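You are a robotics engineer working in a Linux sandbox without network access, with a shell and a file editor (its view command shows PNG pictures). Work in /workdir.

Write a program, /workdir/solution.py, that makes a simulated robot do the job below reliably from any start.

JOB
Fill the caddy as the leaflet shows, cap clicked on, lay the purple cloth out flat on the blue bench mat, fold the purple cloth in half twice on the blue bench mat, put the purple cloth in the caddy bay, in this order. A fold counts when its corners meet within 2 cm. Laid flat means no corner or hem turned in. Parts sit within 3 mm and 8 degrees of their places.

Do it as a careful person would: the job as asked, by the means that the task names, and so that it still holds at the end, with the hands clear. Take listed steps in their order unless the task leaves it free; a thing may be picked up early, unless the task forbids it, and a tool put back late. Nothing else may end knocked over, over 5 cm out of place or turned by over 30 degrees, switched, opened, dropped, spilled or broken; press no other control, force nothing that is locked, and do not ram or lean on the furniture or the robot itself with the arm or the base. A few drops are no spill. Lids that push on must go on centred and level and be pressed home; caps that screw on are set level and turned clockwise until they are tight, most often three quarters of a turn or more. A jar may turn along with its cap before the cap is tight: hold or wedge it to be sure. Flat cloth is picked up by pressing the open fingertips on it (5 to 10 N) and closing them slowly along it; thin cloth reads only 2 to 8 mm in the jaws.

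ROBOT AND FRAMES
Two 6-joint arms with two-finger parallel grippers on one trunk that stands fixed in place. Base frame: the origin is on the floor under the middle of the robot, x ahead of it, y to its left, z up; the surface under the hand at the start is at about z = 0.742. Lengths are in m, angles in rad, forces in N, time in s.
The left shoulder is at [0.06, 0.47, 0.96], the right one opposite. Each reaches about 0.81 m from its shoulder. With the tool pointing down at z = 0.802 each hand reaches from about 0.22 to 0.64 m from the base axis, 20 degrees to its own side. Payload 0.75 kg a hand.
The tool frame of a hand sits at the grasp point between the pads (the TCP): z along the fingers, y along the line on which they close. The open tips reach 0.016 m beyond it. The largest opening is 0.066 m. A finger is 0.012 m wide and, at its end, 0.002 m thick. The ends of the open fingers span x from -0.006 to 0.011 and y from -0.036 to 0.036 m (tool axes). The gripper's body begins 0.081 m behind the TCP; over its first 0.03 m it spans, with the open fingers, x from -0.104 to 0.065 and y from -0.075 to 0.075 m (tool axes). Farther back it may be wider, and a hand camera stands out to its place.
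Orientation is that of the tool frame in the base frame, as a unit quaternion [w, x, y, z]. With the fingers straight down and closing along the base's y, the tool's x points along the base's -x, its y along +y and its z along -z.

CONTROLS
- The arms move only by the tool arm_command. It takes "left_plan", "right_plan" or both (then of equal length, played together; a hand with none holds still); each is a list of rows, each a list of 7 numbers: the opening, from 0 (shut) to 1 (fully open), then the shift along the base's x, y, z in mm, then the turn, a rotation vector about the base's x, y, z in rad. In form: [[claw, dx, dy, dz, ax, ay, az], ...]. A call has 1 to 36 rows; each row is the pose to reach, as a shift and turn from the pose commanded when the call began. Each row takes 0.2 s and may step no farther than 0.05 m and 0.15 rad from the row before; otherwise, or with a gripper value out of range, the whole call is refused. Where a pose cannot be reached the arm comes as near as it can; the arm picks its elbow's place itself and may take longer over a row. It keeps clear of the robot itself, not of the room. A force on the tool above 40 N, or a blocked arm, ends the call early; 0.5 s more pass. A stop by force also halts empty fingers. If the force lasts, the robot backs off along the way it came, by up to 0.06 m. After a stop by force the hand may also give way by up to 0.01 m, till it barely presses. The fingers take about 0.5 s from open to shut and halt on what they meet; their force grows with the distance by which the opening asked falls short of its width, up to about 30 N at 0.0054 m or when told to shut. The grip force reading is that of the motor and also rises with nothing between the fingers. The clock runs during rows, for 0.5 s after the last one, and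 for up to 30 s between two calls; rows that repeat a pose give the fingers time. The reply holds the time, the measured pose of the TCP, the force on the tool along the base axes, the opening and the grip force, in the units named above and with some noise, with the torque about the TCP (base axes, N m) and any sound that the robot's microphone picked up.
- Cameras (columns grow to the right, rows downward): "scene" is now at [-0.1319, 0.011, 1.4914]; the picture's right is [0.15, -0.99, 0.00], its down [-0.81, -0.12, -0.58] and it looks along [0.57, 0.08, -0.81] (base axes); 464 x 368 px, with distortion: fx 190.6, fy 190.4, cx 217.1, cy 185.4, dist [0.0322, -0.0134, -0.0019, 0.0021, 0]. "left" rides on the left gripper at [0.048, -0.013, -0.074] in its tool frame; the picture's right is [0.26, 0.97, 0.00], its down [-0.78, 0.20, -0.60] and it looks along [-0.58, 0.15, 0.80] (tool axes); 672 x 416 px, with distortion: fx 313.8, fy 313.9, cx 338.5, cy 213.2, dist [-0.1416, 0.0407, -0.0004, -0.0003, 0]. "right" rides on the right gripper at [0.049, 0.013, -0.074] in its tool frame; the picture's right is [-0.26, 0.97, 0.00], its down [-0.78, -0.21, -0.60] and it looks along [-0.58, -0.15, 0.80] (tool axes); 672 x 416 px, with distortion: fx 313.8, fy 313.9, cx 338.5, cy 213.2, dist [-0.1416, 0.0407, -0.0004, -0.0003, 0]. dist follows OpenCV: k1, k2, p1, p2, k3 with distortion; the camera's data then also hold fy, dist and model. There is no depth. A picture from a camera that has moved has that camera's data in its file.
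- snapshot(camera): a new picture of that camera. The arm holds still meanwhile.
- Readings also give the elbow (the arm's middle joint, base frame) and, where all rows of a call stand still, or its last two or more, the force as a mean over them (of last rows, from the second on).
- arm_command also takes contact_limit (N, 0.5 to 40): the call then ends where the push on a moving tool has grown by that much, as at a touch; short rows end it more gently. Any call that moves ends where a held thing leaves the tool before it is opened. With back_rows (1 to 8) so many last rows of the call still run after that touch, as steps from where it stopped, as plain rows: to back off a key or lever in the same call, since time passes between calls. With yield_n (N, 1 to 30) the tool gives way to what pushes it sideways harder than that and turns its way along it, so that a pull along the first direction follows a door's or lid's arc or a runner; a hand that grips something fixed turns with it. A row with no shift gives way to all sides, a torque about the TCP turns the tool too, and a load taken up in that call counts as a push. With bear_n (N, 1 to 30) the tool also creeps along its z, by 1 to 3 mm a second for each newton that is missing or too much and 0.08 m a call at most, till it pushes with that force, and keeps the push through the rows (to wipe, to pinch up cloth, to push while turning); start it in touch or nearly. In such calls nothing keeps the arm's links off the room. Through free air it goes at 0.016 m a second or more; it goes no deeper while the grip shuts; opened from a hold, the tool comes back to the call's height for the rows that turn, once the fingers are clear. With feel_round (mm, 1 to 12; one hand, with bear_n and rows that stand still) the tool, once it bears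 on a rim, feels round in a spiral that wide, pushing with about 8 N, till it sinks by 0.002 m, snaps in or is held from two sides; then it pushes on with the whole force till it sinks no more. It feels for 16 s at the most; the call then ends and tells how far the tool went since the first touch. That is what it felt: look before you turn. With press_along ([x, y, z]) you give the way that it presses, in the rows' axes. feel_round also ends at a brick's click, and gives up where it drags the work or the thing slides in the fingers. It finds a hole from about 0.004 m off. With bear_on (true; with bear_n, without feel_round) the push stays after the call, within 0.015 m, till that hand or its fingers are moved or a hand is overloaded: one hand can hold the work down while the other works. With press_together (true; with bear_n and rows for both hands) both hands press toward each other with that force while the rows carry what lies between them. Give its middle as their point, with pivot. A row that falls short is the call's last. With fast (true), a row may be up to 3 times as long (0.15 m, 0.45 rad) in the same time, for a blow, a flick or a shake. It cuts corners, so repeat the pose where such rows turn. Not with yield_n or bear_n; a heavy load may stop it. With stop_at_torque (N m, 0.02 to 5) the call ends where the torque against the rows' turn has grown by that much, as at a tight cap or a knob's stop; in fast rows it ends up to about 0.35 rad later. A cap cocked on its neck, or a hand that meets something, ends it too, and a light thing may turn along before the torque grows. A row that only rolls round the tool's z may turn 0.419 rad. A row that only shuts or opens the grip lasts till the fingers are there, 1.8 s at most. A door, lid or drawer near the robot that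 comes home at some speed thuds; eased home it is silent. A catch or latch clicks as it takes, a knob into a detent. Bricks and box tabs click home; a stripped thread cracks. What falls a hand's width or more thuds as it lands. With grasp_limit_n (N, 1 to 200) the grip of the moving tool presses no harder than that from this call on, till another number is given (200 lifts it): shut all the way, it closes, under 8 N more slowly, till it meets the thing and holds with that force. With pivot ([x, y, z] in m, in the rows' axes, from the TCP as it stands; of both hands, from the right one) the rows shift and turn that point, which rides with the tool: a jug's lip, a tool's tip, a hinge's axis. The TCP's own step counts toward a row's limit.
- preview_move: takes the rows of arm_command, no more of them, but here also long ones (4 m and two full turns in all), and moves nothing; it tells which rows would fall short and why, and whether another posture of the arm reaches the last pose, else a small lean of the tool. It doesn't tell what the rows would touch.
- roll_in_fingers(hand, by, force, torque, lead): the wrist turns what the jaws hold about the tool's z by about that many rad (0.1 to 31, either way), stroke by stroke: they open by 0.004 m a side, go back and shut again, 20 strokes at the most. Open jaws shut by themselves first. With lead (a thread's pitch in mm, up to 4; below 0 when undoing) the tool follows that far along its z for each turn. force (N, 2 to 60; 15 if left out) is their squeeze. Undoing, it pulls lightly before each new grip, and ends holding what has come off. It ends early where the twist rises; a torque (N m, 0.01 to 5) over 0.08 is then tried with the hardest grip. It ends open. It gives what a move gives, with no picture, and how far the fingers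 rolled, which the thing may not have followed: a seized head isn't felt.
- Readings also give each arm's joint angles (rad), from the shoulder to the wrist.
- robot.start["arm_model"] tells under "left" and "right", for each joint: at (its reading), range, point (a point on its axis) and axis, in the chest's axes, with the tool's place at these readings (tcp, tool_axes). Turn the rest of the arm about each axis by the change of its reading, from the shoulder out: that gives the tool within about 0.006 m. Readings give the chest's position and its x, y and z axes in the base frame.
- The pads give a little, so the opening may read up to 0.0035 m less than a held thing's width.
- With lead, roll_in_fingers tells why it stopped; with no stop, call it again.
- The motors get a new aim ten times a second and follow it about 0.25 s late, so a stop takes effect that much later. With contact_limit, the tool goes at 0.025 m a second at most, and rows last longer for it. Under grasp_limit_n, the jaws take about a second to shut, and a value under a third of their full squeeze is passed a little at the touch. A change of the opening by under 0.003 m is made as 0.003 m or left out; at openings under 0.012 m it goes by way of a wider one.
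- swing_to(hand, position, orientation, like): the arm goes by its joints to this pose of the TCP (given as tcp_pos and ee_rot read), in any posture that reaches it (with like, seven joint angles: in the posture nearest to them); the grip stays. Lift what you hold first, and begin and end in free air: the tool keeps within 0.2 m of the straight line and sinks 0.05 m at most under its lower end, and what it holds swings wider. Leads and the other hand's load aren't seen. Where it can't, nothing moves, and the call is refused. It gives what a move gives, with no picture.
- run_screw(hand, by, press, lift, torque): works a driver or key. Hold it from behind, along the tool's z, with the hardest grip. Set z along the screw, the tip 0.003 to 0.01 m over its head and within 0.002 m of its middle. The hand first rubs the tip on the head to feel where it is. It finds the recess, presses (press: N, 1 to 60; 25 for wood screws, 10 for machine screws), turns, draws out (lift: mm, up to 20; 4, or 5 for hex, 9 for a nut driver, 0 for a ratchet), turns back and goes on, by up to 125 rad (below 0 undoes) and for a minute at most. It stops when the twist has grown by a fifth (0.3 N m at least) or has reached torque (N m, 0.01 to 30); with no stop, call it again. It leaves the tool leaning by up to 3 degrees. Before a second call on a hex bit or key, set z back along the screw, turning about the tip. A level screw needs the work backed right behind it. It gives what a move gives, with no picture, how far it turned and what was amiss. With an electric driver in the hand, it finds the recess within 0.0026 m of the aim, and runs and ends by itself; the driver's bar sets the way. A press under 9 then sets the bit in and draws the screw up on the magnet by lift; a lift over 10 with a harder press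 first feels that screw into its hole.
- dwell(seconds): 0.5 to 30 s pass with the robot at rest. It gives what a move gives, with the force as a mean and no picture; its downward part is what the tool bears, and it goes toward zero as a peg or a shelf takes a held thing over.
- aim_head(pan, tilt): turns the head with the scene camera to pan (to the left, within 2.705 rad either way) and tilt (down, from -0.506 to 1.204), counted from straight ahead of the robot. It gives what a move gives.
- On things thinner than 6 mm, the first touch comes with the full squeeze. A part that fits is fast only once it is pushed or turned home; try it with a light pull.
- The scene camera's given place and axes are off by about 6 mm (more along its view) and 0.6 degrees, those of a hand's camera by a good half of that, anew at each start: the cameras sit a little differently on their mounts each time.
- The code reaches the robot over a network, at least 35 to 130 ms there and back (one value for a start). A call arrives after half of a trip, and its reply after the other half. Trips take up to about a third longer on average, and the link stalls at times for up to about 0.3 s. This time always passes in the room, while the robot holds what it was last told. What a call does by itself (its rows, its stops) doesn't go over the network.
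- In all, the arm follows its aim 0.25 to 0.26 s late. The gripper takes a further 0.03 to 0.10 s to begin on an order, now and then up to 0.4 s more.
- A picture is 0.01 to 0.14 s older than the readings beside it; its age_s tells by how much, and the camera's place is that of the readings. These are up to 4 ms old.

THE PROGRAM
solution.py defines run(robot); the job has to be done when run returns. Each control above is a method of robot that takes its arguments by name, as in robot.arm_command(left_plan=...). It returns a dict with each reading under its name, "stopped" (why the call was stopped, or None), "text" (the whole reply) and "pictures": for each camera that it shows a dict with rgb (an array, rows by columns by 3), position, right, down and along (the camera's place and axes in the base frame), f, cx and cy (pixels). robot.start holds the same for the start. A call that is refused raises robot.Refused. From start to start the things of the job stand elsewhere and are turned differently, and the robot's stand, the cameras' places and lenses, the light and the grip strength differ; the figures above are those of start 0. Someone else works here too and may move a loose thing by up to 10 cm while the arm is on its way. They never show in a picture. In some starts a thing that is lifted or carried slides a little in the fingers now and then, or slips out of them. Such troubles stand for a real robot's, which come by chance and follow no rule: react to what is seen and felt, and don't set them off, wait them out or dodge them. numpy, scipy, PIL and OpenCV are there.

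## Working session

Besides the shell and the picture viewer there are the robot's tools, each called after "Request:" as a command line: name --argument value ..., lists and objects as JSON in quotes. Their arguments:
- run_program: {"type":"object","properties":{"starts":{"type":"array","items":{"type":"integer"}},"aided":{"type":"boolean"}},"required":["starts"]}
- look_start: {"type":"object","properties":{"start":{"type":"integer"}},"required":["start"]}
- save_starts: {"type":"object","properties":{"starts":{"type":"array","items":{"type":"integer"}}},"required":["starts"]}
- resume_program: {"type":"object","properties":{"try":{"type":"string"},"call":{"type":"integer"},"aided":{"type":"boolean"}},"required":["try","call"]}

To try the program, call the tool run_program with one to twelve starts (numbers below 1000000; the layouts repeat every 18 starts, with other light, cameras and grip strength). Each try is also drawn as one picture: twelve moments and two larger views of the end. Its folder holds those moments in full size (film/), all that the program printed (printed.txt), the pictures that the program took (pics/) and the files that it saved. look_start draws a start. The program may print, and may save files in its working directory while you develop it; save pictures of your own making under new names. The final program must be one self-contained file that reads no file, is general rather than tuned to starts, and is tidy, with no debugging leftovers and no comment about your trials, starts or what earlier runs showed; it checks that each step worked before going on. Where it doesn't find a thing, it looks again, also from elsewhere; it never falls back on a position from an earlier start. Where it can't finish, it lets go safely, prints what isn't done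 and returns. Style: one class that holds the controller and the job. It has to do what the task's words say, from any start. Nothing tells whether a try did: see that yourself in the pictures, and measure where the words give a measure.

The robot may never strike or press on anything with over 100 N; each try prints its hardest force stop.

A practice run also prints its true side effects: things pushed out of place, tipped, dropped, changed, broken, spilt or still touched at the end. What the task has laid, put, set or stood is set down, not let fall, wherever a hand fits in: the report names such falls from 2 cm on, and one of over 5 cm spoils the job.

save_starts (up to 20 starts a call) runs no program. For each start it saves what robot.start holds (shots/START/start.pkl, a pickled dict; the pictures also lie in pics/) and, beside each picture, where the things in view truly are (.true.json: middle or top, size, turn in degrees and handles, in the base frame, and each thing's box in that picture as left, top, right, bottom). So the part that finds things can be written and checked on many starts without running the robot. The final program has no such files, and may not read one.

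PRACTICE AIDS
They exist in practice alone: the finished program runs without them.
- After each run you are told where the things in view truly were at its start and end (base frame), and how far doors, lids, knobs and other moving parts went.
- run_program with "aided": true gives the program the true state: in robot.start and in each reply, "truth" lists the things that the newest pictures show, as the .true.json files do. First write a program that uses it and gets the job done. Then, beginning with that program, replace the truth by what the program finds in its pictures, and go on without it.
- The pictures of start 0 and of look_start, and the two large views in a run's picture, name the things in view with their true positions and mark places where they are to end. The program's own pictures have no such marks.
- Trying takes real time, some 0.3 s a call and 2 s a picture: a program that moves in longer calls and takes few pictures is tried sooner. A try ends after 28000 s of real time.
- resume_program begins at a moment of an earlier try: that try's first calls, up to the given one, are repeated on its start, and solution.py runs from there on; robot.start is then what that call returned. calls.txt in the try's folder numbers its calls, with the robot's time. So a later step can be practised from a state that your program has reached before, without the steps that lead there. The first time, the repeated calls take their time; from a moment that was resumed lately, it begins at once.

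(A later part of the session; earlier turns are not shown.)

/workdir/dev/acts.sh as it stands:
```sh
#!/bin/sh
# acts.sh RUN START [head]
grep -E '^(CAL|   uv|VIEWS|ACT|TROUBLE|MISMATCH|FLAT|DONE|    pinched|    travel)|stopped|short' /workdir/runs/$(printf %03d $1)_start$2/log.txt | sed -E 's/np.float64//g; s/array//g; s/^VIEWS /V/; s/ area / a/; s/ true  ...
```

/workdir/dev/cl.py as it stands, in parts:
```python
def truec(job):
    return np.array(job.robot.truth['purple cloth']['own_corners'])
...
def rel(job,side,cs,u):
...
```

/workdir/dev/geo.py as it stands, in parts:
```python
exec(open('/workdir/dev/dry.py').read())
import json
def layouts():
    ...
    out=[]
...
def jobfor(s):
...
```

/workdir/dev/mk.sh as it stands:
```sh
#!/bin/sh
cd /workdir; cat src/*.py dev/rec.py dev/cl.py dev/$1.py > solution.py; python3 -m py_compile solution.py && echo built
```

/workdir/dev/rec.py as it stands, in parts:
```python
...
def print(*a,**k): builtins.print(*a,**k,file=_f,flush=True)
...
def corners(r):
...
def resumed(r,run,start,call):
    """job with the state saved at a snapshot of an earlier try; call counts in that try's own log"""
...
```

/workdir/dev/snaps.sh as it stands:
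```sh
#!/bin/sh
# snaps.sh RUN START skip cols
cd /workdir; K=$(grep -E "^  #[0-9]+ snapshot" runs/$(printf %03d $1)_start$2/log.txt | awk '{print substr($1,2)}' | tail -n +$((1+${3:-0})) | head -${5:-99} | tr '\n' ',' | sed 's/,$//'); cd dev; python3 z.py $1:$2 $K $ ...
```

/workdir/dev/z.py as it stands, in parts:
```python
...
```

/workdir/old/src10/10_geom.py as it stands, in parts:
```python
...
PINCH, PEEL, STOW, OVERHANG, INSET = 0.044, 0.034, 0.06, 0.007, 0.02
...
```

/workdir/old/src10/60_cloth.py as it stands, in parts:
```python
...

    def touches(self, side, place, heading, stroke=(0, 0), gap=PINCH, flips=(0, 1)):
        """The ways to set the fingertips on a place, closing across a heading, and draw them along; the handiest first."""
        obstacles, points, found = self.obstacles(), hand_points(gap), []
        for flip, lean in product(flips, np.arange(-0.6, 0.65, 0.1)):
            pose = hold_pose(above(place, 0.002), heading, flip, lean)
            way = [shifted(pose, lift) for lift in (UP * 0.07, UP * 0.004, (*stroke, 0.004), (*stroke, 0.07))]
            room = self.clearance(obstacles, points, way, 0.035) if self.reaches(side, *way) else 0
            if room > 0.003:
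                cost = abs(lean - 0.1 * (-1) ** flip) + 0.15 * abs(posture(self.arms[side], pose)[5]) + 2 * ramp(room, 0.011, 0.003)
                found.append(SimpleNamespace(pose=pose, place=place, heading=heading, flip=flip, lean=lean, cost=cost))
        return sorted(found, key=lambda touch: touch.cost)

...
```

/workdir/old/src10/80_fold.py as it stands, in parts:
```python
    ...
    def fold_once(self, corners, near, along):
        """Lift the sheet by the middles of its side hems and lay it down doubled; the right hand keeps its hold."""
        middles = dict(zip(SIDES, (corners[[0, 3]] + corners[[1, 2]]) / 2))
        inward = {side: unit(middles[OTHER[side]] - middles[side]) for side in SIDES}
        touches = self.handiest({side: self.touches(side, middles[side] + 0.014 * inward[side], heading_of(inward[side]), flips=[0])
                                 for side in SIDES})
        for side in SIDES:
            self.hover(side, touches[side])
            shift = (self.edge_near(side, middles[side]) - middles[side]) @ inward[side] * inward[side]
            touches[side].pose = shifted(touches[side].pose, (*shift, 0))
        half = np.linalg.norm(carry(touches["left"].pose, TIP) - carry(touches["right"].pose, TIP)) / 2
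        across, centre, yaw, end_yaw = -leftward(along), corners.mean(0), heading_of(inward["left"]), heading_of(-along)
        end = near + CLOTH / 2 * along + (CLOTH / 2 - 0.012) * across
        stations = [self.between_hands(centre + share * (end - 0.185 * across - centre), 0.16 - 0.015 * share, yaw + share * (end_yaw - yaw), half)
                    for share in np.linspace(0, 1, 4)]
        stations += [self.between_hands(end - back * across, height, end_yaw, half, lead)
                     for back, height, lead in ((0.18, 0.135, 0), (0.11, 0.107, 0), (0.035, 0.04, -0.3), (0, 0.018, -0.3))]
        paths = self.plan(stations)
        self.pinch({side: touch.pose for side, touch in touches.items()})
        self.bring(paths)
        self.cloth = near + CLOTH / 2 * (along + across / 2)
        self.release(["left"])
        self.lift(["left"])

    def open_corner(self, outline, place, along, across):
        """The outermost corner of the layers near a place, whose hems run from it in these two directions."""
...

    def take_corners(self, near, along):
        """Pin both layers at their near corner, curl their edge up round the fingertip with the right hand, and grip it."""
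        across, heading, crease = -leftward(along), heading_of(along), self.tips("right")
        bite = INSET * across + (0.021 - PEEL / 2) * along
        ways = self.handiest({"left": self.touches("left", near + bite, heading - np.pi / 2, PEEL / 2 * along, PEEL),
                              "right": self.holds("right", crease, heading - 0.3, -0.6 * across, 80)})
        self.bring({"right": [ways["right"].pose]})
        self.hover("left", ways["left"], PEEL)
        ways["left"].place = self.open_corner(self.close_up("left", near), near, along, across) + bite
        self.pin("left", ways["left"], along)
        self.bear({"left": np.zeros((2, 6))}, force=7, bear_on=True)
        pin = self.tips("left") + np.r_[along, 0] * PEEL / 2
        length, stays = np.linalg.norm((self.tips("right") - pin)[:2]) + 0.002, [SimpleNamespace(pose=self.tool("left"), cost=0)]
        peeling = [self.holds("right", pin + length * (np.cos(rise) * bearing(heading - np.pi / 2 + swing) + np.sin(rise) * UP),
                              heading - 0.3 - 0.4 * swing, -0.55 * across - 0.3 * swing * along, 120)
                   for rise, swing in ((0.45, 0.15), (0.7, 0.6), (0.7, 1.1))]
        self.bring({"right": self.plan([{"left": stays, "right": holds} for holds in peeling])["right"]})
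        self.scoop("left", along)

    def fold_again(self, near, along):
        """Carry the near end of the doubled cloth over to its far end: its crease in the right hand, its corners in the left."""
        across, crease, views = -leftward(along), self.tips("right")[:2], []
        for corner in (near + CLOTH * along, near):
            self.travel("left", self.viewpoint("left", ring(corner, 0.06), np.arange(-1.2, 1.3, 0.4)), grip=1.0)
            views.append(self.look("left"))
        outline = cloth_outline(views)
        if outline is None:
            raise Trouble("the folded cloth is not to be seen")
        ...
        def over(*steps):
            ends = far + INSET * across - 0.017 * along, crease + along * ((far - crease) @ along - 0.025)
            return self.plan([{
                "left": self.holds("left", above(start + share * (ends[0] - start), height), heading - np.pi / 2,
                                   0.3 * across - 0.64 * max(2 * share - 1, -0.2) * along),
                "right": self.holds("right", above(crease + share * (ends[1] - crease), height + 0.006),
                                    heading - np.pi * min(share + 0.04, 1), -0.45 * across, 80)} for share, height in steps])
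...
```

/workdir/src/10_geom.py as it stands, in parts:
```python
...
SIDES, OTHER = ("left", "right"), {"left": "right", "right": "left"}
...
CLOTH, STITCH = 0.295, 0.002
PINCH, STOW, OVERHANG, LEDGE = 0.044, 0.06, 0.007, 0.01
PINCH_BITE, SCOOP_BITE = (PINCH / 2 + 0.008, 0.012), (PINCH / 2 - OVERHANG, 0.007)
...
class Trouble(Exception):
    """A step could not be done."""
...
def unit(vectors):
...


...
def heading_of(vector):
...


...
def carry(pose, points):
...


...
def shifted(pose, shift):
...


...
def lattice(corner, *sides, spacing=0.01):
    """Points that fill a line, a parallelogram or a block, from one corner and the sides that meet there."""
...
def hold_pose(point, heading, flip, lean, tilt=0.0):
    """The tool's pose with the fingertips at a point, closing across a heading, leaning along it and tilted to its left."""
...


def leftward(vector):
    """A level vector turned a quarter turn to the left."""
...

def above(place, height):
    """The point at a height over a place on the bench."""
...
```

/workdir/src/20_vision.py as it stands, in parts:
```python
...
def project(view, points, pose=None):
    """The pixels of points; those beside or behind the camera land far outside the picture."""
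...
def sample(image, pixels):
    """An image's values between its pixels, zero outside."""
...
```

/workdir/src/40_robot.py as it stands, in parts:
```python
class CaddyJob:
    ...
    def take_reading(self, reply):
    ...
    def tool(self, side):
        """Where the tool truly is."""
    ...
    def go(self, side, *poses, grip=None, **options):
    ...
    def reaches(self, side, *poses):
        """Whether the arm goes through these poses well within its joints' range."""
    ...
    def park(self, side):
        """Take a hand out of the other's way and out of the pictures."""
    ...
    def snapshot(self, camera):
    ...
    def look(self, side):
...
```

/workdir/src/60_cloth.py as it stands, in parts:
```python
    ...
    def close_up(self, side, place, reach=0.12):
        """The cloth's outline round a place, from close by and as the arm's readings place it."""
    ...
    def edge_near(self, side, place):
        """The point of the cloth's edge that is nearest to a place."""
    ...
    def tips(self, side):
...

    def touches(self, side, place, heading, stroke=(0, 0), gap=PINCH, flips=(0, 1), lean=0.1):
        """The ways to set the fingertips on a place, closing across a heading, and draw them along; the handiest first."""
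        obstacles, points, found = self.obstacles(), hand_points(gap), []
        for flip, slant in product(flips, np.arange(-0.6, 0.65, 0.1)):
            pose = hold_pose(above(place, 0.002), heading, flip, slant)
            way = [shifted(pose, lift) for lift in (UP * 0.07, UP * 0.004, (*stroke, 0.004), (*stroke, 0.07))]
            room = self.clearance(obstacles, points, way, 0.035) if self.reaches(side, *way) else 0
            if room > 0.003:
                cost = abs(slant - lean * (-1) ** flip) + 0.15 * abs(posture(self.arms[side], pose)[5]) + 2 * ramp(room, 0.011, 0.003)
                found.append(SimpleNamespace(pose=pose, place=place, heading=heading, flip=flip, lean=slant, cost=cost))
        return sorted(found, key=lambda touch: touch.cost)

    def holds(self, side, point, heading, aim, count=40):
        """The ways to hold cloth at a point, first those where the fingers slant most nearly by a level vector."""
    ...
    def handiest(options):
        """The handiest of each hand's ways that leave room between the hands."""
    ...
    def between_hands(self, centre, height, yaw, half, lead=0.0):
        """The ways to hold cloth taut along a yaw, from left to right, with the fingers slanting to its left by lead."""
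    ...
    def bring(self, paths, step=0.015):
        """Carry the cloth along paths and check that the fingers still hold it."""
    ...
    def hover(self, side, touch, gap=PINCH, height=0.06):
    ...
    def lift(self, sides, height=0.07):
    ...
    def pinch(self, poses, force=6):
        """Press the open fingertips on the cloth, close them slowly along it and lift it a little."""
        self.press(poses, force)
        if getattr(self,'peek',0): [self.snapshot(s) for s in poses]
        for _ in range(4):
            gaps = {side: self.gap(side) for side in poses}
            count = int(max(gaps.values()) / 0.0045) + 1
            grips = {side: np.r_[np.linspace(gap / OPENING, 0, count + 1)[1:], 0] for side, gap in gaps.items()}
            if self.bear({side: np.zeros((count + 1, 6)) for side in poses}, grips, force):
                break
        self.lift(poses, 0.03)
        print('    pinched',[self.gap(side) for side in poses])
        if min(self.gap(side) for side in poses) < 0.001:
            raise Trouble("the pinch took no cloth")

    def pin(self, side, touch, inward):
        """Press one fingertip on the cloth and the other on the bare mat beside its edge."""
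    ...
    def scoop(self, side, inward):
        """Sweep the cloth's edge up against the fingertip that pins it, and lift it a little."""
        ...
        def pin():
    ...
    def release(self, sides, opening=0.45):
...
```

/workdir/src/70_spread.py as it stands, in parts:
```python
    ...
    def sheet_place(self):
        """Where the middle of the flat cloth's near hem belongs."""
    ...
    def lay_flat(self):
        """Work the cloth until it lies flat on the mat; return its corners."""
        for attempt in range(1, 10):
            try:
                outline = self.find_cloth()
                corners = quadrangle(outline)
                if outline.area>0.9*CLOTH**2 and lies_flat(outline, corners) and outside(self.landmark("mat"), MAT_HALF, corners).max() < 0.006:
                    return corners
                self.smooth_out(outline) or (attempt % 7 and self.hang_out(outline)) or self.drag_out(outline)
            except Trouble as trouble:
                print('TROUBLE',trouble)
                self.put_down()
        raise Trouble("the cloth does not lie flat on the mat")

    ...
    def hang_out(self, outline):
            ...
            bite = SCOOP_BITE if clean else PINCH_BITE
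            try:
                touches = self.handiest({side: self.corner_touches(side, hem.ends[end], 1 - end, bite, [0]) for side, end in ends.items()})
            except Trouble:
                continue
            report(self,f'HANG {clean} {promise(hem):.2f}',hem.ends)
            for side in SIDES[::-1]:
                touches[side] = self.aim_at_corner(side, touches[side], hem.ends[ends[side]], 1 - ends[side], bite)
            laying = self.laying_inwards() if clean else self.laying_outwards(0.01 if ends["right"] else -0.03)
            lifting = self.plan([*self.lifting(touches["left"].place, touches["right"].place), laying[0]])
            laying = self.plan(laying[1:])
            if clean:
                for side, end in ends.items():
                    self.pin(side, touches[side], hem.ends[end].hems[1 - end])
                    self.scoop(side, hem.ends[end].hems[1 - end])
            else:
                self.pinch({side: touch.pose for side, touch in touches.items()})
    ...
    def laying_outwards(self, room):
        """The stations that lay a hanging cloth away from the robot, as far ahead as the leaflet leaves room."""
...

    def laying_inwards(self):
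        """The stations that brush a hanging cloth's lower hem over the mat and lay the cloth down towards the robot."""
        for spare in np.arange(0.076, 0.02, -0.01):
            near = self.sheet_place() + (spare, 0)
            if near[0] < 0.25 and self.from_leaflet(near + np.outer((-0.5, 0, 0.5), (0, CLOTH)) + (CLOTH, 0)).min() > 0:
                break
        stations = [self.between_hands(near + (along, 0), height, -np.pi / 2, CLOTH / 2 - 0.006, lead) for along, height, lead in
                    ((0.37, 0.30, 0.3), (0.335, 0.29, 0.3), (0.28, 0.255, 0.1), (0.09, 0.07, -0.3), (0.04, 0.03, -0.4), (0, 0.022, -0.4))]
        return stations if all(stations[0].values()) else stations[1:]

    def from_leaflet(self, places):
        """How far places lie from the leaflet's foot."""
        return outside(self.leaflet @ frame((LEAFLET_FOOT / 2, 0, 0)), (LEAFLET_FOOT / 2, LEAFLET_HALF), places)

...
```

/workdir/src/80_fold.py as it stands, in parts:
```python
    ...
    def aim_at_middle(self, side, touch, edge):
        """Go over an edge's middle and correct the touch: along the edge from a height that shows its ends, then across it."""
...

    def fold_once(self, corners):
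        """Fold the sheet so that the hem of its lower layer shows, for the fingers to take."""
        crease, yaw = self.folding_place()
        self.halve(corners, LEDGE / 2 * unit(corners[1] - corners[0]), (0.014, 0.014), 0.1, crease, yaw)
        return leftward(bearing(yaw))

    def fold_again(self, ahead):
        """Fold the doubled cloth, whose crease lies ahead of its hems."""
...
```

View /workdir/pics/a.png

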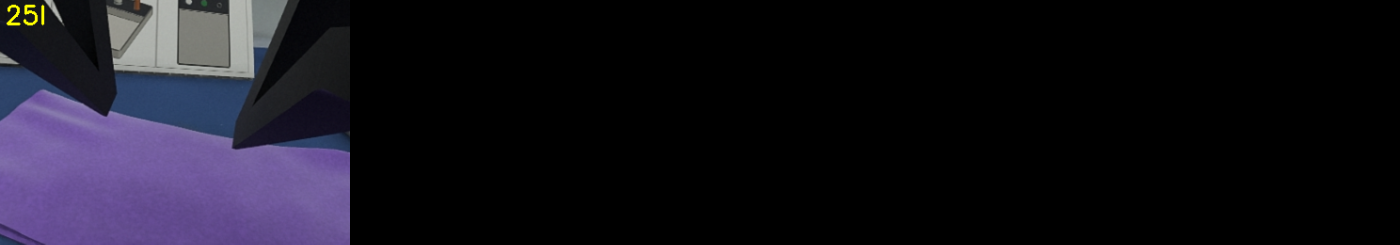

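```bash
cd /workdir; cat > dev/e52.py <<'E'
def main(r):
    job=resumed(r,RUN,1,RES); job.take_reading(r.start); job.park('right')
    for end,gap in SITES:
        C=truec(job)[:,:2]; along=unit(C[[0,3]].mean(0)-C[[1,2]].mean(0)); across=-leftward(along)
        if end=='near': place,inward,cs=C[[1,2]].mean(0)+0.02*across,along,(1,2)
        elif end=='far': place,inward,cs=C[[0,3]].mean(0)+0.02*across,-along,(0,3)
        else: place,inward,cs=C[[1,2]].mean(0)*(1-end)+C[[0,3]].mean(0)*end,across,(1,2,0,3)
        t=job.handiest({'left':job.touches('left',place+(gap/2-OVERHANG)*inward,heading_of(inward)-np.pi/2,gap/2*inward,gap)})['left']
        job.hover('left',t,gap,0.05); t.place=t.place+(job.edge_near('left',place)-place)@inward*inward
        led=((C[list(cs[::2])]-C[list(cs[1::2])])@inward*1000).round()
        try: job.pin('left',t,inward); job.scoop('left',inward)
        except Trouble as e: print('TROUBLE',e)
        job.lift(['left'],0.015); r.snapshot(camera='left'); print('ACT',end,gap,'ledge',led,'lean',round(t.lean,1),t.flip,rel(job,'left',cs[:2],inward) if isinstance(end,str) else '')
        job.go('left',shifted(job.tool('left'),np.r_[-inward*0.03,-0.028]),step=0.015); job.release(['left'],0.6); job.lift(['left'],0.04)
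E
(echo "RUN,RES,SITES=85,19,[('near',0.044),('far',0.044),(0.3,0.044),(0.7,0.044),(0.5,0.052)]"; cat dev/e52.py) > dev/e52x.py; sh dev/mk.sh e52x; awk '/^  #(1[6-9]|20) /' runs/085_start1/log.txt | cut -c1-100
```

```text
built
  #16 t=297.3 arm_command l n=4 p=[0.5061, 0.0587, 0.7789] F=[5.0, -3.8, -0.5] gap=0.0027 gf=8.2 r n
  #17 t=298.9 arm_command l n=4 p=[0.5051, 0.0598, 0.774] F=[2.8, -2.8, -0.4] gap=0.0295 gf=0.0 r n=
  #18 t=301.0 arm_command l n=7 p=[0.5048, 0.0609, 0.8364] F=[0.0, 0.6, -1.5] gap=0.0295 gf=0.1 r n=
  #19 t=304.4 arm_command r n=13 p=[0.3008, -0.4952, 1.0185] F=[3.1, 1.2, 1.0] gap=0.0295 gf=0.2  w=
  #20 t=308.5 arm_command l n=16 p=[0.3092, 0.2359, 1.1028] F=[1.6, -0.9, 1.8] gap=0.066 gf=0.1  w=3
```

Request:
resume_program --try "085_start1" --call 119 --aided true

```text
start 1: the program ran to its end; ended at 443 s after 89 calls; force stops 0; side effects: none; picture: runs/086_start1/film.png
truly, at the start (base frame, m): screen cleaner bottle middle [0.648, -0.327, 0.791], turned -80.0 degrees; swab tube middle [0.531, -0.343, 0.784], turned -100.0 degrees; dust brush middle [0.499, -0.453, 0.793], turned -108.0 degrees; spray cap middle [0.611, -0.434, 0.756], turned 99.0 degrees; purple cloth middle [0.441, 0.315, 0.755], its own corners [[0.45, 0.382, 0.748], [0.411, 0.316, 0.741], [0.44, 0.197, 0.741], [0.53, 0.372, 0.741]], 24% lying open; blue bench mat top [0.455, -0.15, 0.742], turned -90.0 degrees; caddy bay top [0.301, -0.335, 0.746], turned -90.0 degrees; cleaning caddy middle [0.335, -0.335, 0.757], turned -90.0 degrees; slim battery middle [0.53, -0.665, 0.756], turned -90.0 degrees
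truly, at the end (base frame, m): screen cleaner bottle middle [0.648, -0.327, 0.791], turned -80.0 degrees; swab tube middle [0.531, -0.343, 0.784], turned -100.0 degrees; dust brush middle [0.499, -0.453, 0.793], turned -108.0 degrees; spray cap middle [0.611, -0.434, 0.756], turned 99.0 degrees; purple cloth middle [0.363, -0.022, 0.747], its own corners [[0.401, 0.125, 0.743], [0.233, -0.09, 0.745], [0.225, -0.1, 0.748], [0.388, 0.119, 0.743]], 46% lying open; blue bench mat top [0.455, -0.15, 0.742], turned -90.0 degrees; caddy bay top [0.301, -0.335, 0.746], turned -90.0 degrees; cleaning caddy middle [0.335, -0.335, 0.757], turned -90.0 degrees; leaflet middle [0.69, -0.021, 0.875], turned -98.0 degrees; back cover middle [0.385, -0.755, 0.748], turned -95.0 degrees; slim battery middle [0.53, -0.665, 0.756], turned -90.0 degrees; board rest middle [0.53, -0.755, 0.747], turned -90.0 degrees
```

```bash
cd /workdir; sh dev/acts.sh 86 1 99 120; sh dev/snaps.sh 86 1 0 4
```

```text
p scoop 0.0023|near 0.044 ledge [13.] lean 0.3 0 [[1, 18, -3], [0, 14, 1]]|p scoop 0.01|far 0.044 ledge [-3.] lean -0.1 1 [[-6, -8, 26], [-34, -25, -31]]|p scoop 0.0048|0.3 0.044 ledge [-5  9.] lean 0.1 0 |#62 HL|p scoop 0.0098|0.7 0.044 ledge [3 8.] lean 0.1 0 |#80 HL|p scoop 0.0038|0.5 0.052 ledge [3 5.] lean 0.1 0 |
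```

View /workdir/pics/a.png

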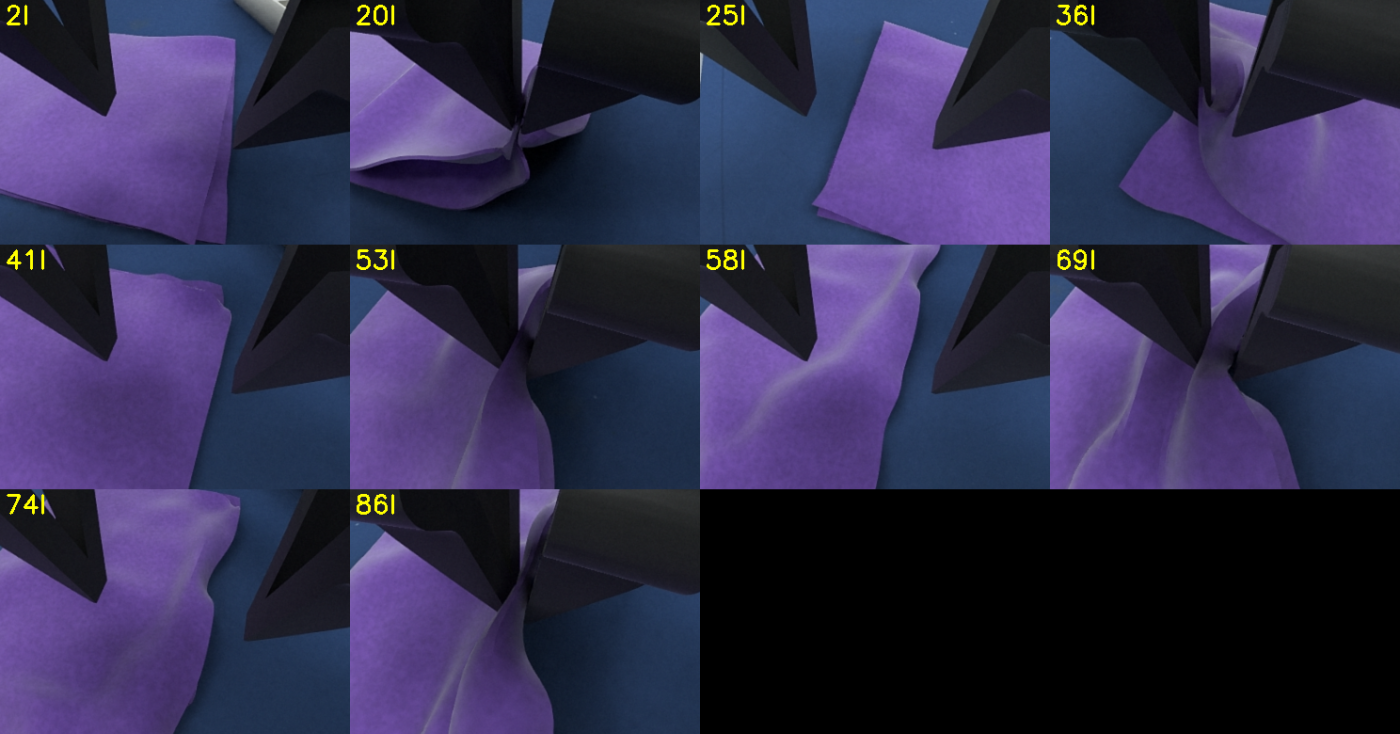

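```bash
cd /workdir; sed -n '/def fold_again/,/def stroke_corner/p' old/src9/80_fold.py | tail -32; for r in 067_start55 073_start2; do grep -E "MISMATCH|   uv|pinched" runs/$r/log.txt | tail -12 | sed 's/np.float64//g' | cut -c1-110; done
```

```text
        length, along = np.linalg.norm(far - near), unit(far - near)
        across, heading = -leftward(along), heading_of(along)
        mism(self,f'half {length:.3f} {(crease[:2]-near)@across:.3f}')
        ways = self.handiest({
            "left": self.touches("left", near + inset * across + bite * along, heading - np.pi / 2, SCOOP / 2 * along, SCOOP),
            "right": self.holds("right", crease, heading, 0.2 * along - 0.5 * across, 80)})
        self.bring({"right": [ways["right"].pose]})
        self.hover("left", ways["left"], SCOOP)
        near = self.open_corner(self.close_up("left", near), near, along, across)
        ways["left"].place = near + inset * across + bite * along
        self.scoop("left", ways["left"], along)
        start = self.tips("left")[:2]

        def over(*steps):
            ends = far + inset * across - 0.028 * along, crease[:2] + along * ((far - crease[:2]) @ along - 0.025)
            return self.plan([{
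                "left": self.holds("left", above(start + share * (ends[0] - start), height), heading - np.pi / 2,
                                   0.2 * across - 0.64 * max(2 * share - 1, -0.2) * along),
                "right": self.holds("right", above(crease[:2] + share * (ends[1] - crease[:2]), height + 0.006),
                                    heading - np.pi * min(share + 0.04, 1), -0.45 * across)} for share, height in steps])
        self.bring(over((0.12, 0.05), (0.3, 0.085), (0.5, 0.10)))
        try:
            far = self.open_corner(self.close_up("left", far), far, -along, across)
        except Trouble:
            print('ACT far corner unseen')
        self.bring(over((0.7, 0.08), (0.9, 0.04), (1, 0.018)))
        self.cloth = far + CLOTH / 4 * (across - along)
        self.release(SIDES, 0.3)
        self.move({side: [shifted(self.tool(side), UP * 0.02 - 0.04 * self.tool(side)[:3, 2])] for side in SIDES}, step=0.015)
        return far, along

    def stroke_corner(self, far, along, height):
    pinched scoop 0.0017
    pinched [0.0026, 0.0026]
MISMATCH half 0.303 0.134 [3, 6, 292, 293, 296, 297] z [1, 2, 4, 1]
    pinched scoop 0.0023
MISMATCH packet [7, 18, 29, 34, 44, 49] z [1, 4, 15, 2]
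   uv [(0, 6, 1), (29, -1, 4), (42, 5, 15), (-5, 2, 2)]
    pinched scoop 0.005
MISMATCH scooped [7, 16, 37, 41, 47, 51] z [1, 2, 15, 1]
MISMATCH laid [3, 9, 40, 43, 48, 50] z [5, 9, 12, 7]
   uv [(-1, 61, 5), (35, 79, 9), (43, 78, 12), (-3, 59, 7)]
MISMATCH stowed [3, 9, 40, 42, 48, 50] z [5, 8, 12, 7]
   uv [(1, 63, 5), (37, 80, 8), (45, 80, 12), (-1, 61, 7)]
MISMATCH half 0.300 0.132 [1, 6, 296, 297, 298, 298] z [1, 1, 2, 2]
    pinched scoop 0.0013
MISMATCH released [3, 7, 8, 89, 91, 92] z [1, 6, 8, 1]
   uv [(-2, 1, 1), (-90, 29, 6), (-6, 1, 8), (-4, -1, 1)]
MISMATCH stroked [3, 7, 8, 89, 91, 92] z [1, 6, 8, 1]
   uv [(-2, 1, 1), (-90, 29, 6), (-6, 1, 8), (-4, -1, 1)]
    pinched scoop 0.0064
MISMATCH scooped [4, 4, 5, 86, 87, 88] z [1, 5, 5, 1]
MISMATCH laid [3, 10, 11, 13, 18, 21] z [5, 11, 6, 5]
   uv [(25, 95, 5), (17, 86, 11), (36, 92, 6), (34, 90, 5)]
MISMATCH stowed [4, 10, 12, 12, 16, 20] z [5, 11, 6, 5]
   uv [(26, 95, 5), (20, 87, 11), (38, 93, 6), (35, 90, 5)]
```

```bash
cd /workdir; cp src/80_fold.py old/80_middle_lift.py; python3 - <<'E'
def sub(f,a,b):
    s=open(f).read(); assert a in s,(f,a); open(f,'w').write(s.replace(a,b))
import shutil
shutil.copy('old/src10/80_fold.py','src/80_fold.py')
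F='src/80_fold.py'
s=open(F).read()
a=s.index('    def fold_once'); b=s.index('        half = np.linalg.norm(carry(touches["left"].pose')
s=s[:a]+'''    def aim_at_middle(self, side, touch, hem):
        """Go over a hem's middle and correct the touch by a close look at the hem and its ends."""
        middle, along = hem.mean(0), unit(hem[1] - hem[0])
        self.hover(side, touch, height=0.075)
        outline = self.close_up(side, middle, 0.19)
        offsets = outline.points[outline.seen] - middle
        ends = [offsets[np.linalg.norm(offsets + middle - end, axis=1) < 0.04] @ along for end in hem]
        slide = (np.percentile(ends[0], 20) + np.percentile(ends[1], 80)) / 2 if min(map(len, ends)) > 25 else 0.0
        nearest = offsets[np.argmin(np.linalg.norm(offsets, axis=1))]
        print('ACT slide',round(slide*1000,1),[len(e) for e in ends])
        touch.pose = shifted(touch.pose, (*(nearest + (slide - nearest @ along) * along), 0))

    def fold_once(self, corners, near, along):
        """Lift the sheet by the middles of its side hems and lay it down doubled; the right hand keeps its hold."""
        hems = {"left": corners[:2], "right": corners[2:]}
        inward = {side: unit((hems[OTHER[side]] - hems[side]).sum(0)) for side in SIDES}
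        touches = self.handiest({side: self.touches(side, hems[side].mean(0) + 0.014 * inward[side], heading_of(inward[side]), flips=[0])
                                 for side in SIDES})
        for side in SIDES:
            self.aim_at_middle(side, touches[side], hems[side])
'''+s[b:]
a=s.index('    def take_corners'); b=s.index('    def fold_again')
s=s[:a]+'''    def take_corners(self, near, along):
        """Scoop up both layers at their near corner; where the lower one stays, set the upper one back from it and try again."""
        across, heading = -leftward(along), heading_of(along)
        bite = INSET * across + (PINCH / 2 - OVERHANG) * along
        ways = self.handiest({"left": self.touches("left", near + bite, heading - np.pi / 2, PINCH / 2 * along),
                              "right": self.holds("right", self.tips("right"), heading - 0.3, -0.6 * across, 80)})
        self.bring({"right": [ways["right"].pose]})
        for _ in range(4):
            self.hover("left", ways["left"])
            near = self.open_corner(self.close_up("left", near), near, along, across)
            ways["left"].place = near + bite
            self.pin("left", ways["left"], along)
            self.scoop("left", along)
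            self.bring({"left": [shifted(self.tool("left"), (*(0.025 * along), 0.025))]})
            patch = lattice(above(near - 0.006 * across, 0.002), (*(0.036 * along), 0), (*(0.022 * across), 0), spacing=0.002)
            view = self.look("left")
            pixels = project(view, patch, self.tool("left") @ self.arms["left"].mount)
            stayed = np.sum(sample(view.maps["purple"], pixels) * sample(view.clear, pixels)) / (sample(view.clear, pixels).sum() + 1)
            print('ACT stayed',round(stayed,2),round(sample(view.clear, pixels).mean(),2),rel(self,'left',np.argsort(np.linalg.norm(truec(self)[:,:2]-near,axis=1))[:2],along))
            if stayed < 0.15:
                return
            self.go("left", shifted(self.tool("left"), above(near + bite + 0.032 * along, 0.008) - self.tips("left")), step=0.015)
            self.release(["left"])
            self.lift(["left"], 0.04)
        raise Trouble("the lower layer's corner does not come up")

'''+s[b:]
s=s.replace('far + INSET * across - 0.017 * along','far + INSET * across - 0.033 * along')
open(F,'w').write(s)
sub('src/10_geom.py','PINCH, STOW, OVERHANG, LEDGE = 0.044, 0.06, 0.007, 0.01','PINCH, STOW, OVERHANG, INSET = 0.044, 0.06, 0.007, 0.02')
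sub('src/60_cloth.py','gap=PINCH, flips=(0, 1), lean=0.1):','gap=PINCH, flips=(0, 1)):')
sub('src/60_cloth.py','flip, slant in product(flips, np.arange(-0.6, 0.65, 0.1)):\n            pose = hold_pose(above(place, 0.002), heading, flip, slant)','flip, lean in product(flips, np.arange(-0.6, 0.65, 0.1)):\n            pose = hold_pose(above(place, 0.002), heading, flip, lean)')
sub('src/60_cloth.py','abs(slant - lean * (-1) ** flip)','abs(lean - 0.1 * (-1) ** flip)')
sub('src/60_cloth.py','lean=slant, cost','lean=lean, cost')
sub('src/60_cloth.py',"        if getattr(self,'peek',0): [self.snapshot(s) for s in poses]\n",'')
G='src/70_spread.py'
s=open(G).read(); a=s.index('    def laying_inwards'); b=s.index('    def from_leaflet')
s=s[:a]+'''    def laying_inwards(self):
        """The stations that set a hanging cloth's lower hem on the mat, draw it taut and lay the cloth down towards the robot."""
        for spare in np.arange(0.054, 0.01, -0.01):
            near = self.sheet_place() + (spare, 0)
            if near[0] < 0.225 and self.from_leaflet(near + np.outer((-0.5, 0, 0.5), (0, CLOTH)) + (CLOTH + 0.01, 0)).min() > 0:
                break
        return [self.between_hands(near + (along, 0), height, -np.pi / 2, CLOTH / 2 - 0.006, lead) for along, height, lead in
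                ((0.345, 0.30, 0.3), (0.335, 0.262, 0.3), (0.225, 0.255, 0.1), (0.14, 0.17, -0.1), (0.09, 0.06, -0.3), (0.06, 0.03, -0.4),
                 (0.032, 0.022, -0.4))]

'''+s[b:]
open(G,'w').write(s)
sub(G,'laying = self.laying_inwards() if clean else self.laying_outwards(0.01 if ends["right"] else -0.03)','laying = self.laying_inwards() if clean and ends["right"] else self.laying_outwards(0.01 if ends["right"] else -0.03)')
E
cat dev/dryrun.py | head -70; grep -n "def lattice" -A8 src/10_geom.py
```

```text
# kinematic dry run of the cloth plans on all layouts
exec(open('/workdir/dev/geo.py').read())
import traceback
for s in [int(a) for a in sys.argv[1:]] or range(18):
    job=jobfor(s); msg=[]; job.belief[:30]=0
    def bring(paths,step=0): 
        for side,p in paths.items(): job.arms[side].angles=posture(job.arms[side],p[-1])
    def hover(side,touch,gap=0): job.arms[side].flip=touch.flip; job.arms[side].angles=posture(job.arms[side],touch.pose); msg.append(f'{side[0]}{touch.lean:.1f}')
    job.bring=bring; job.hover=hover; job.robot.truth={}; nop=lambda *a,**k:None
    for n in 'park scoop pinch release go lift travel look move pin bear'.split(): setattr(job,n,nop)
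    job.edge_near=lambda side,p:p; uv=nop; print=lambda *a:msg.append(' '.join(map(str,a)))
    try:
        p=job.sheet_place(); job.plan(job.laying_outwards(0.01)); job.plan(job.laying_inwards()); msg.append('lay')
        near,along=job.folding_place(); across=-leftward(along); S=p+(0.03,0)+np.array([(1,.5),(0,.5),(0,-.5),(1,-.5)])*CLOTH; msg.append(f'{near.round(3)} {heading_of(along):.2f}')
        job.fold_once(S,near,along); msg.append('fold1')
        job.viewpoint=nop; cloth_outline=lambda v:1; job.open_corner=lambda o,p,a,b:p; job.close_up=nop
        job.fold_again(near,along); msg.append('fold2')
        job.stow(near+0.75*CLOTH*along+CLOTH/2*across,-across); msg.append('stow')
    except Trouble as t: msg.append('T:'+str(t)[:12]+str([(f.name,f.line[:30]) for f in traceback.extract_tb(t.__traceback__)[1:-1] if f.name not in('plan','<listcomp>')]))
    builtins.print(s,*msg,flush=True)
168:def lattice(corner, *sides, spacing=0.01):
169-    """Points that fill a line, a parallelogram or a block, from one corner and the sides that meet there."""
170-    points = np.array([corner], float)
171-    for side in np.array(sides, float):
172-        steps = np.linspace(0, 1, int(np.linalg.norm(side) / spacing) + 2)
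173-        points = (points[:, None] + steps[:, None] * side).reshape(-1, 3)
174-    return points
175-
176-
```

```bash
cd /workdir/dev; python3 - <<'E'
s=open('dryrun.py').read()
s=s.replace("job.edge_near=lambda side,p:p;","job.aim_at_middle=hover; job.edge_near=lambda side,p:p; truec=lambda j:np.zeros((4,3)); rel=nop;")
s=s.replace("job.fold_again(near,along);","job.look=lambda s:SimpleNamespace(maps={'purple':0},clear=0); project=nop; sample=lambda *a:np.zeros(3); print=nop; job.bring=lambda paths,step=0:bring({s:p for s,p in paths.items() if job.reaches(s,p[-1])}); job.fold_again(near,along);")
s=s.replace("for s in [int","P0,S0=project,sample\nfor s in [int").replace("job=jobfor(s); msg","project,sample=P0,S0; job=jobfor(s); msg")
open('dryrun.py','w').write(s)
E
time python3 dryrun.py 2>&1 | cut -c1-200
```

```text
0 ACT spare 0.03 lay [ 0.265 -0.02 ] 0.62 l0.1 r0.1 fold1 l0.2 fold2 r0.5 stow
1 ACT spare 0.08 lay [0.25 0.  ] 0.57 l0.1 r0.1 fold1 l0.2 fold2 r0.5 stow
2 ACT spare 0.07 lay [0.25 0.  ] 0.57 l0.1 r0.1 fold1 l0.2 fold2 r0.5 stow
3 ACT spare 0.08 lay [ 0.26  -0.075] 0.77 l0.1 r0.1 fold1 l0.2 fold2 r0.3 stow
4 ACT spare 0.08 lay [ 0.255 -0.1  ] 1.22 l0.1 r0.1 fold1 l0.2 fold2 r0.4 stow
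5 ACT spare 0.03 lay [ 0.255 -0.09 ] 0.72 l0.1 r0.1 fold1 l0.2 fold2 r0.2 stow
6 ACT spare 0.07 lay [ 0.245 -0.095] 0.72 l0.1 r0.1 fold1 l0.2 fold2 r0.2 stow
7 ACT spare 0.08 lay [ 0.25  -0.005] 0.57 l0.1 r0.1 fold1 l0.2 fold2 r0.4 stow
8 ACT spare 0.08 lay [ 0.255 -0.06 ] 0.72 l0.1 r0.1 fold1 l0.2 fold2 r0.3 stow
9 ACT spare 0.08 lay [0.255 0.005] 0.52 l0.1 r0.1 fold1 l0.2 fold2 r0.5 stow
10 ACT spare 0.03 lay [ 0.27  -0.065] 0.77 l0.1 r0.1 fold1 l0.2 fold2 r0.4 stow
11 ACT spare 0.03 lay [ 0.265 -0.02 ] 0.62 l0.1 r0.1 fold1 l0.2 fold2 r0.5 stow
12 ACT spare 0.08 lay [0.25 0.05] 0.37 l0.1 r0.1 fold1 l0.2 fold2 r0.5 stow
13 ACT spare 0.07 lay [ 0.245 -0.105] 0.77 l0.1 r0.1 fold1 l0.2 fold2 r0.2 stow
14 ACT spare 0.01 lay [ 0.25 -0.11] 1.42 l0.1 r0.1 fold1 l0.3 fold2 r0.4 stow
15 ACT spare 0.05 lay [ 0.255 -0.1  ] 1.22 l0.1 r0.1 fold1 l0.2 fold2 r0.4 stow
16 ACT spare 0.02 lay [ 0.265 -0.02 ] 0.62 l0.1 r0.1 fold1 l0.2 fold2 r0.5 stow
17 ACT spare 0.08 lay [ 0.26  -0.075] 0.77 l0.1 r0.1 fold1 l0.2 fold2 r0.3 stow
real	1m23.284s
user	1m20.934s
sys	0m2.369s
```

```bash
cd /workdir; sed -i 's/range(1, 10):/range(1, 7):/' src/70_spread.py; sh dev/mk.sh e45
```

```text
built
```

Request:
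run_program --starts '[19,23,29,35,2]' --aided true

```text
start 19: the program ran to its end; ended at 417 s after 157 calls; force stops 0; side effects: none; picture: runs/087_start19/film.png
truly, at the start (base frame, m): screen cleaner bottle middle [0.648, -0.327, 0.791], turned -80.0 degrees; swab tube middle [0.531, -0.343, 0.784], turned -100.0 degrees; dust brush middle [0.499, -0.453, 0.793], turned -108.0 degrees; spray cap middle [0.611, -0.434, 0.756], turned 99.0 degrees; purple cloth middle [0.441, 0.315, 0.755], its own corners [[0.45, 0.382, 0.748], [0.411, 0.316, 0.741], [0.44, 0.197, 0.741], [0.53, 0.372, 0.741]], 24% lying open; blue bench mat top [0.455, -0.15, 0.742], turned -90.0 degrees; caddy bay top [0.301, -0.335, 0.746], turned -90.0 degrees; cleaning caddy middle [0.335, -0.335, 0.757], turned -90.0 degrees; leaflet middle [0.69, -0.021, 0.875], turned -98.0 degrees
truly, at the end (base frame, m): screen cleaner bottle middle [0.648, -0.327, 0.791], turned -80.0 degrees; dust brush middle [0.499, -0.453, 0.793], turned -108.0 degrees; purple cloth middle [0.331, -0.005, 0.743], its own corners [[0.189, 0.148, 0.743], [0.184, -0.146, 0.745], [0.474, -0.157, 0.748], [0.482, 0.138, 0.748]], 100% lying open; blue bench mat top [0.455, -0.15, 0.742], turned -90.0 degrees; caddy bay top [0.301, -0.335, 0.746], turned -90.0 degrees; cleaning caddy middle [0.335, -0.335, 0.757], turned -90.0 degrees
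<run_path>.Trouble: the cloth does not lie flat on the mat

start 23: the program ran to its end; ended at 437 s after 163 calls; force stops 0; side effects: none; picture: runs/087_start23/film.png
truly, at the start (base frame, m): screen cleaner bottle middle [0.647, -0.424, 0.791], turned -117.0 degrees; swab tube middle [0.618, -0.549, 0.784], turned -84.0 degrees; dust brush middle [0.651, -0.476, 0.793], turned -113.0 degrees; spray cap middle [0.559, -0.263, 0.756], turned 166.0 degrees; purple cloth middle [0.451, 0.186, 0.754], its own corners [[0.46, 0.247, 0.744], [0.408, 0.181, 0.741], [0.442, 0.055, 0.743], [0.541, 0.257, 0.741]], 29% lying open; blue bench mat top [0.555, -0.25, 0.742], turned -90.0 degrees; caddy bay top [0.401, -0.435, 0.746], turned -90.0 degrees; cleaning caddy middle [0.435, -0.435, 0.757], turned -90.0 degrees
truly, at the end (base frame, m): screen cleaner bottle middle [0.647, -0.424, 0.791], turned -117.0 degrees; swab tube middle [0.618, -0.549, 0.784], turned -84.0 degrees; dust brush middle [0.651, -0.476, 0.793], turned -113.0 degrees; spray cap middle [0.559, -0.263, 0.756], turned 166.0 degrees; purple cloth middle [0.465, -0.071, 0.745], its own corners [[0.328, 0.08, 0.743], [0.33, -0.217, 0.743], [0.539, -0.221, 0.747], [0.542, 0.069, 0.747]], 83% lying open; blue bench mat top [0.555, -0.25, 0.742], turned -90.0 degrees; caddy bay top [0.401, -0.435, 0.746], turned -90.0 degrees; leaflet middle [0.792, -0.29, 0.875], turned -91.0 degrees; cleaning caddy middle [0.435, -0.435, 0.757], turned -90.0 degrees; red scrap tray middle [0.48, 0.47, 0.754], turned -90.0 degrees
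<run_path>.Trouble: the cloth does not lie flat on the mat

start 29: the program ran to its end; ended at 442 s after 175 calls; force stops 0; side effects: none; picture: runs/087_start29/film.png
truly, at the start (base frame, m): screen cleaner bottle middle [0.661, -0.244, 0.791], turned 107.0 degrees; swab tube middle [0.62, -0.195, 0.784], turned 104.0 degrees; dust brush middle [0.663, -0.35, 0.793], turned -111.0 degrees; spray cap middle [0.616, -0.41, 0.756], turned -122.0 degrees; purple cloth middle [0.493, 0.431, 0.755], its own corners [[0.548, 0.485, 0.748], [0.464, 0.466, 0.741], [0.383, 0.352, 0.741], [0.604, 0.406, 0.741]], 30% lying open; blue bench mat top [0.555, -0.1, 0.742], turned -90.0 degrees; caddy bay top [0.401, -0.285, 0.746], turned -90.0 degrees; cleaning caddy middle [0.435, -0.285, 0.757], turned -90.0 degrees
truly, at the end (base frame, m): screen cleaner bottle middle [0.661, -0.244, 0.791], turned 107.0 degrees; swab tube middle [0.62, -0.195, 0.784], turned 104.0 degrees; spray cap middle [0.616, -0.41, 0.756], turned -122.0 degrees; purple cloth middle [0.386, -0.287, 0.753], its own corners [[0.444, -0.203, 0.747], [0.432, -0.203, 0.762], [0.442, -0.211, 0.758], [0.415, -0.2, 0.747]], 26% lying open; blue bench mat top [0.555, -0.1, 0.742], turned -90.0 degrees; caddy bay top [0.401, -0.285, 0.746], turned -90.0 degrees; cleaning caddy middle [0.435, -0.285, 0.757], turned -90.0 degrees; red scrap tray middle [0.48, 0.62, 0.754], turned -90.0 degrees

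start 35: the program ran to its end; ended at 451 s after 185 calls; force stops 0; side effects: none; picture: runs/087_start35/film.png
truly, at the start (base frame, m): screen cleaner bottle middle [0.605, -0.136, 0.791], turned 180.0 degrees; swab tube middle [0.602, -0.365, 0.784], turned 58.0 degrees; dust brush middle [0.673, -0.45, 0.793], turned -91.0 degrees; spray cap middle [0.606, -0.421, 0.756], turned 139.0 degrees; purple cloth middle [0.393, 0.303, 0.76], its own corners [[0.432, 0.366, 0.745], [0.355, 0.314, 0.741], [0.329, 0.195, 0.746], [0.509, 0.316, 0.741]], 27% lying open; blue bench mat top [0.505, -0.2, 0.742], turned -90.0 degrees; caddy bay top [0.351, -0.385, 0.746], turned -90.0 degrees; cleaning caddy middle [0.385, -0.385, 0.757], turned -90.0 degrees
truly, at the end (base frame, m): screen cleaner bottle middle [0.605, -0.136, 0.791], turned 180.0 degrees; swab tube middle [0.602, -0.365, 0.784], turned 58.0 degrees; dust brush middle [0.673, -0.45, 0.793], turned -91.0 degrees; spray cap middle [0.606, -0.421, 0.756], turned 139.0 degrees; purple cloth middle [0.365, -0.028, 0.745], its own corners [[0.228, 0.117, 0.774], [0.275, -0.17, 0.745], [0.511, -0.176, 0.743], [0.48, 0.109, 0.743]], 88% lying open; blue bench mat top [0.505, -0.2, 0.742], turned -90.0 degrees; caddy bay top [0.351, -0.385, 0.746], turned -90.0 degrees; cleaning caddy middle [0.385, -0.385, 0.757], turned -90.0 degrees; red scrap tray middle [0.43, 0.52, 0.754], turned -90.0 degrees
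<run_path>.Trouble: the cloth does not lie flat on the mat

start 2: the program ran to its end; ended at 436 s after 176 calls; force stops 0; side effects: none; picture: runs/087_start2/film.png
truly, at the start (base frame, m): screen cleaner bottle middle [0.667, -0.368, 0.791], turned 75.0 degrees; swab tube middle [0.611, -0.435, 0.784], turned -158.0 degrees; dust brush middle [0.513, -0.465, 0.793], turned -114.0 degrees; spray cap middle [0.558, -0.4, 0.756], turned -14.0 degrees; purple cloth middle [0.383, 0.35, 0.755], its own corners [[0.433, 0.407, 0.746], [0.349, 0.379, 0.741], [0.28, 0.267, 0.741], [0.485, 0.322, 0.741]], 26% lying open; blue bench mat top [0.455, -0.15, 0.742], turned -90.0 degrees; caddy bay top [0.301, -0.335, 0.746], turned -90.0 degrees; cleaning caddy middle [0.335, -0.335, 0.757], turned -90.0 degrees; leaflet middle [0.657, -0.084, 0.875], turned -105.0 degrees
truly, at the end (base frame, m): screen cleaner bottle middle [0.667, -0.368, 0.791], turned 75.0 degrees; swab tube middle [0.611, -0.435, 0.784], turned -158.0 degrees; dust brush middle [0.513, -0.465, 0.793], turned -114.0 degrees; spray cap middle [0.558, -0.4, 0.756], turned -14.0 degrees; purple cloth middle [0.291, -0.341, 0.753], its own corners [[0.356, -0.265, 0.747], [0.358, -0.274, 0.749], [0.348, -0.267, 0.757], [0.331, -0.256, 0.747]], 27% lying open; blue bench mat top [0.455, -0.15, 0.742], turned -90.0 degrees; caddy bay top [0.301, -0.335, 0.746], turned -90.0 degrees; red scrap tray middle [0.38, 0.57, 0.754], turned -90.0 degrees; cleaning caddy middle [0.335, -0.335, 0.757], turned -90.0 degrees; grey bumper middle [0.313, 0.795, 0.771], turned -90.0 degrees; phone bezel middle [0.38, 0.795, 0.77], turned -90.0 degrees; cracked display middle [0.38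, 0.795, 0.768], turned -90.0 degrees; rugged phone body middle [0.38, 0.795, 0.763], turned -90.0 degrees; orange bumper middle [0.446, 0.795, 0.771], turned -90.0 degrees
```

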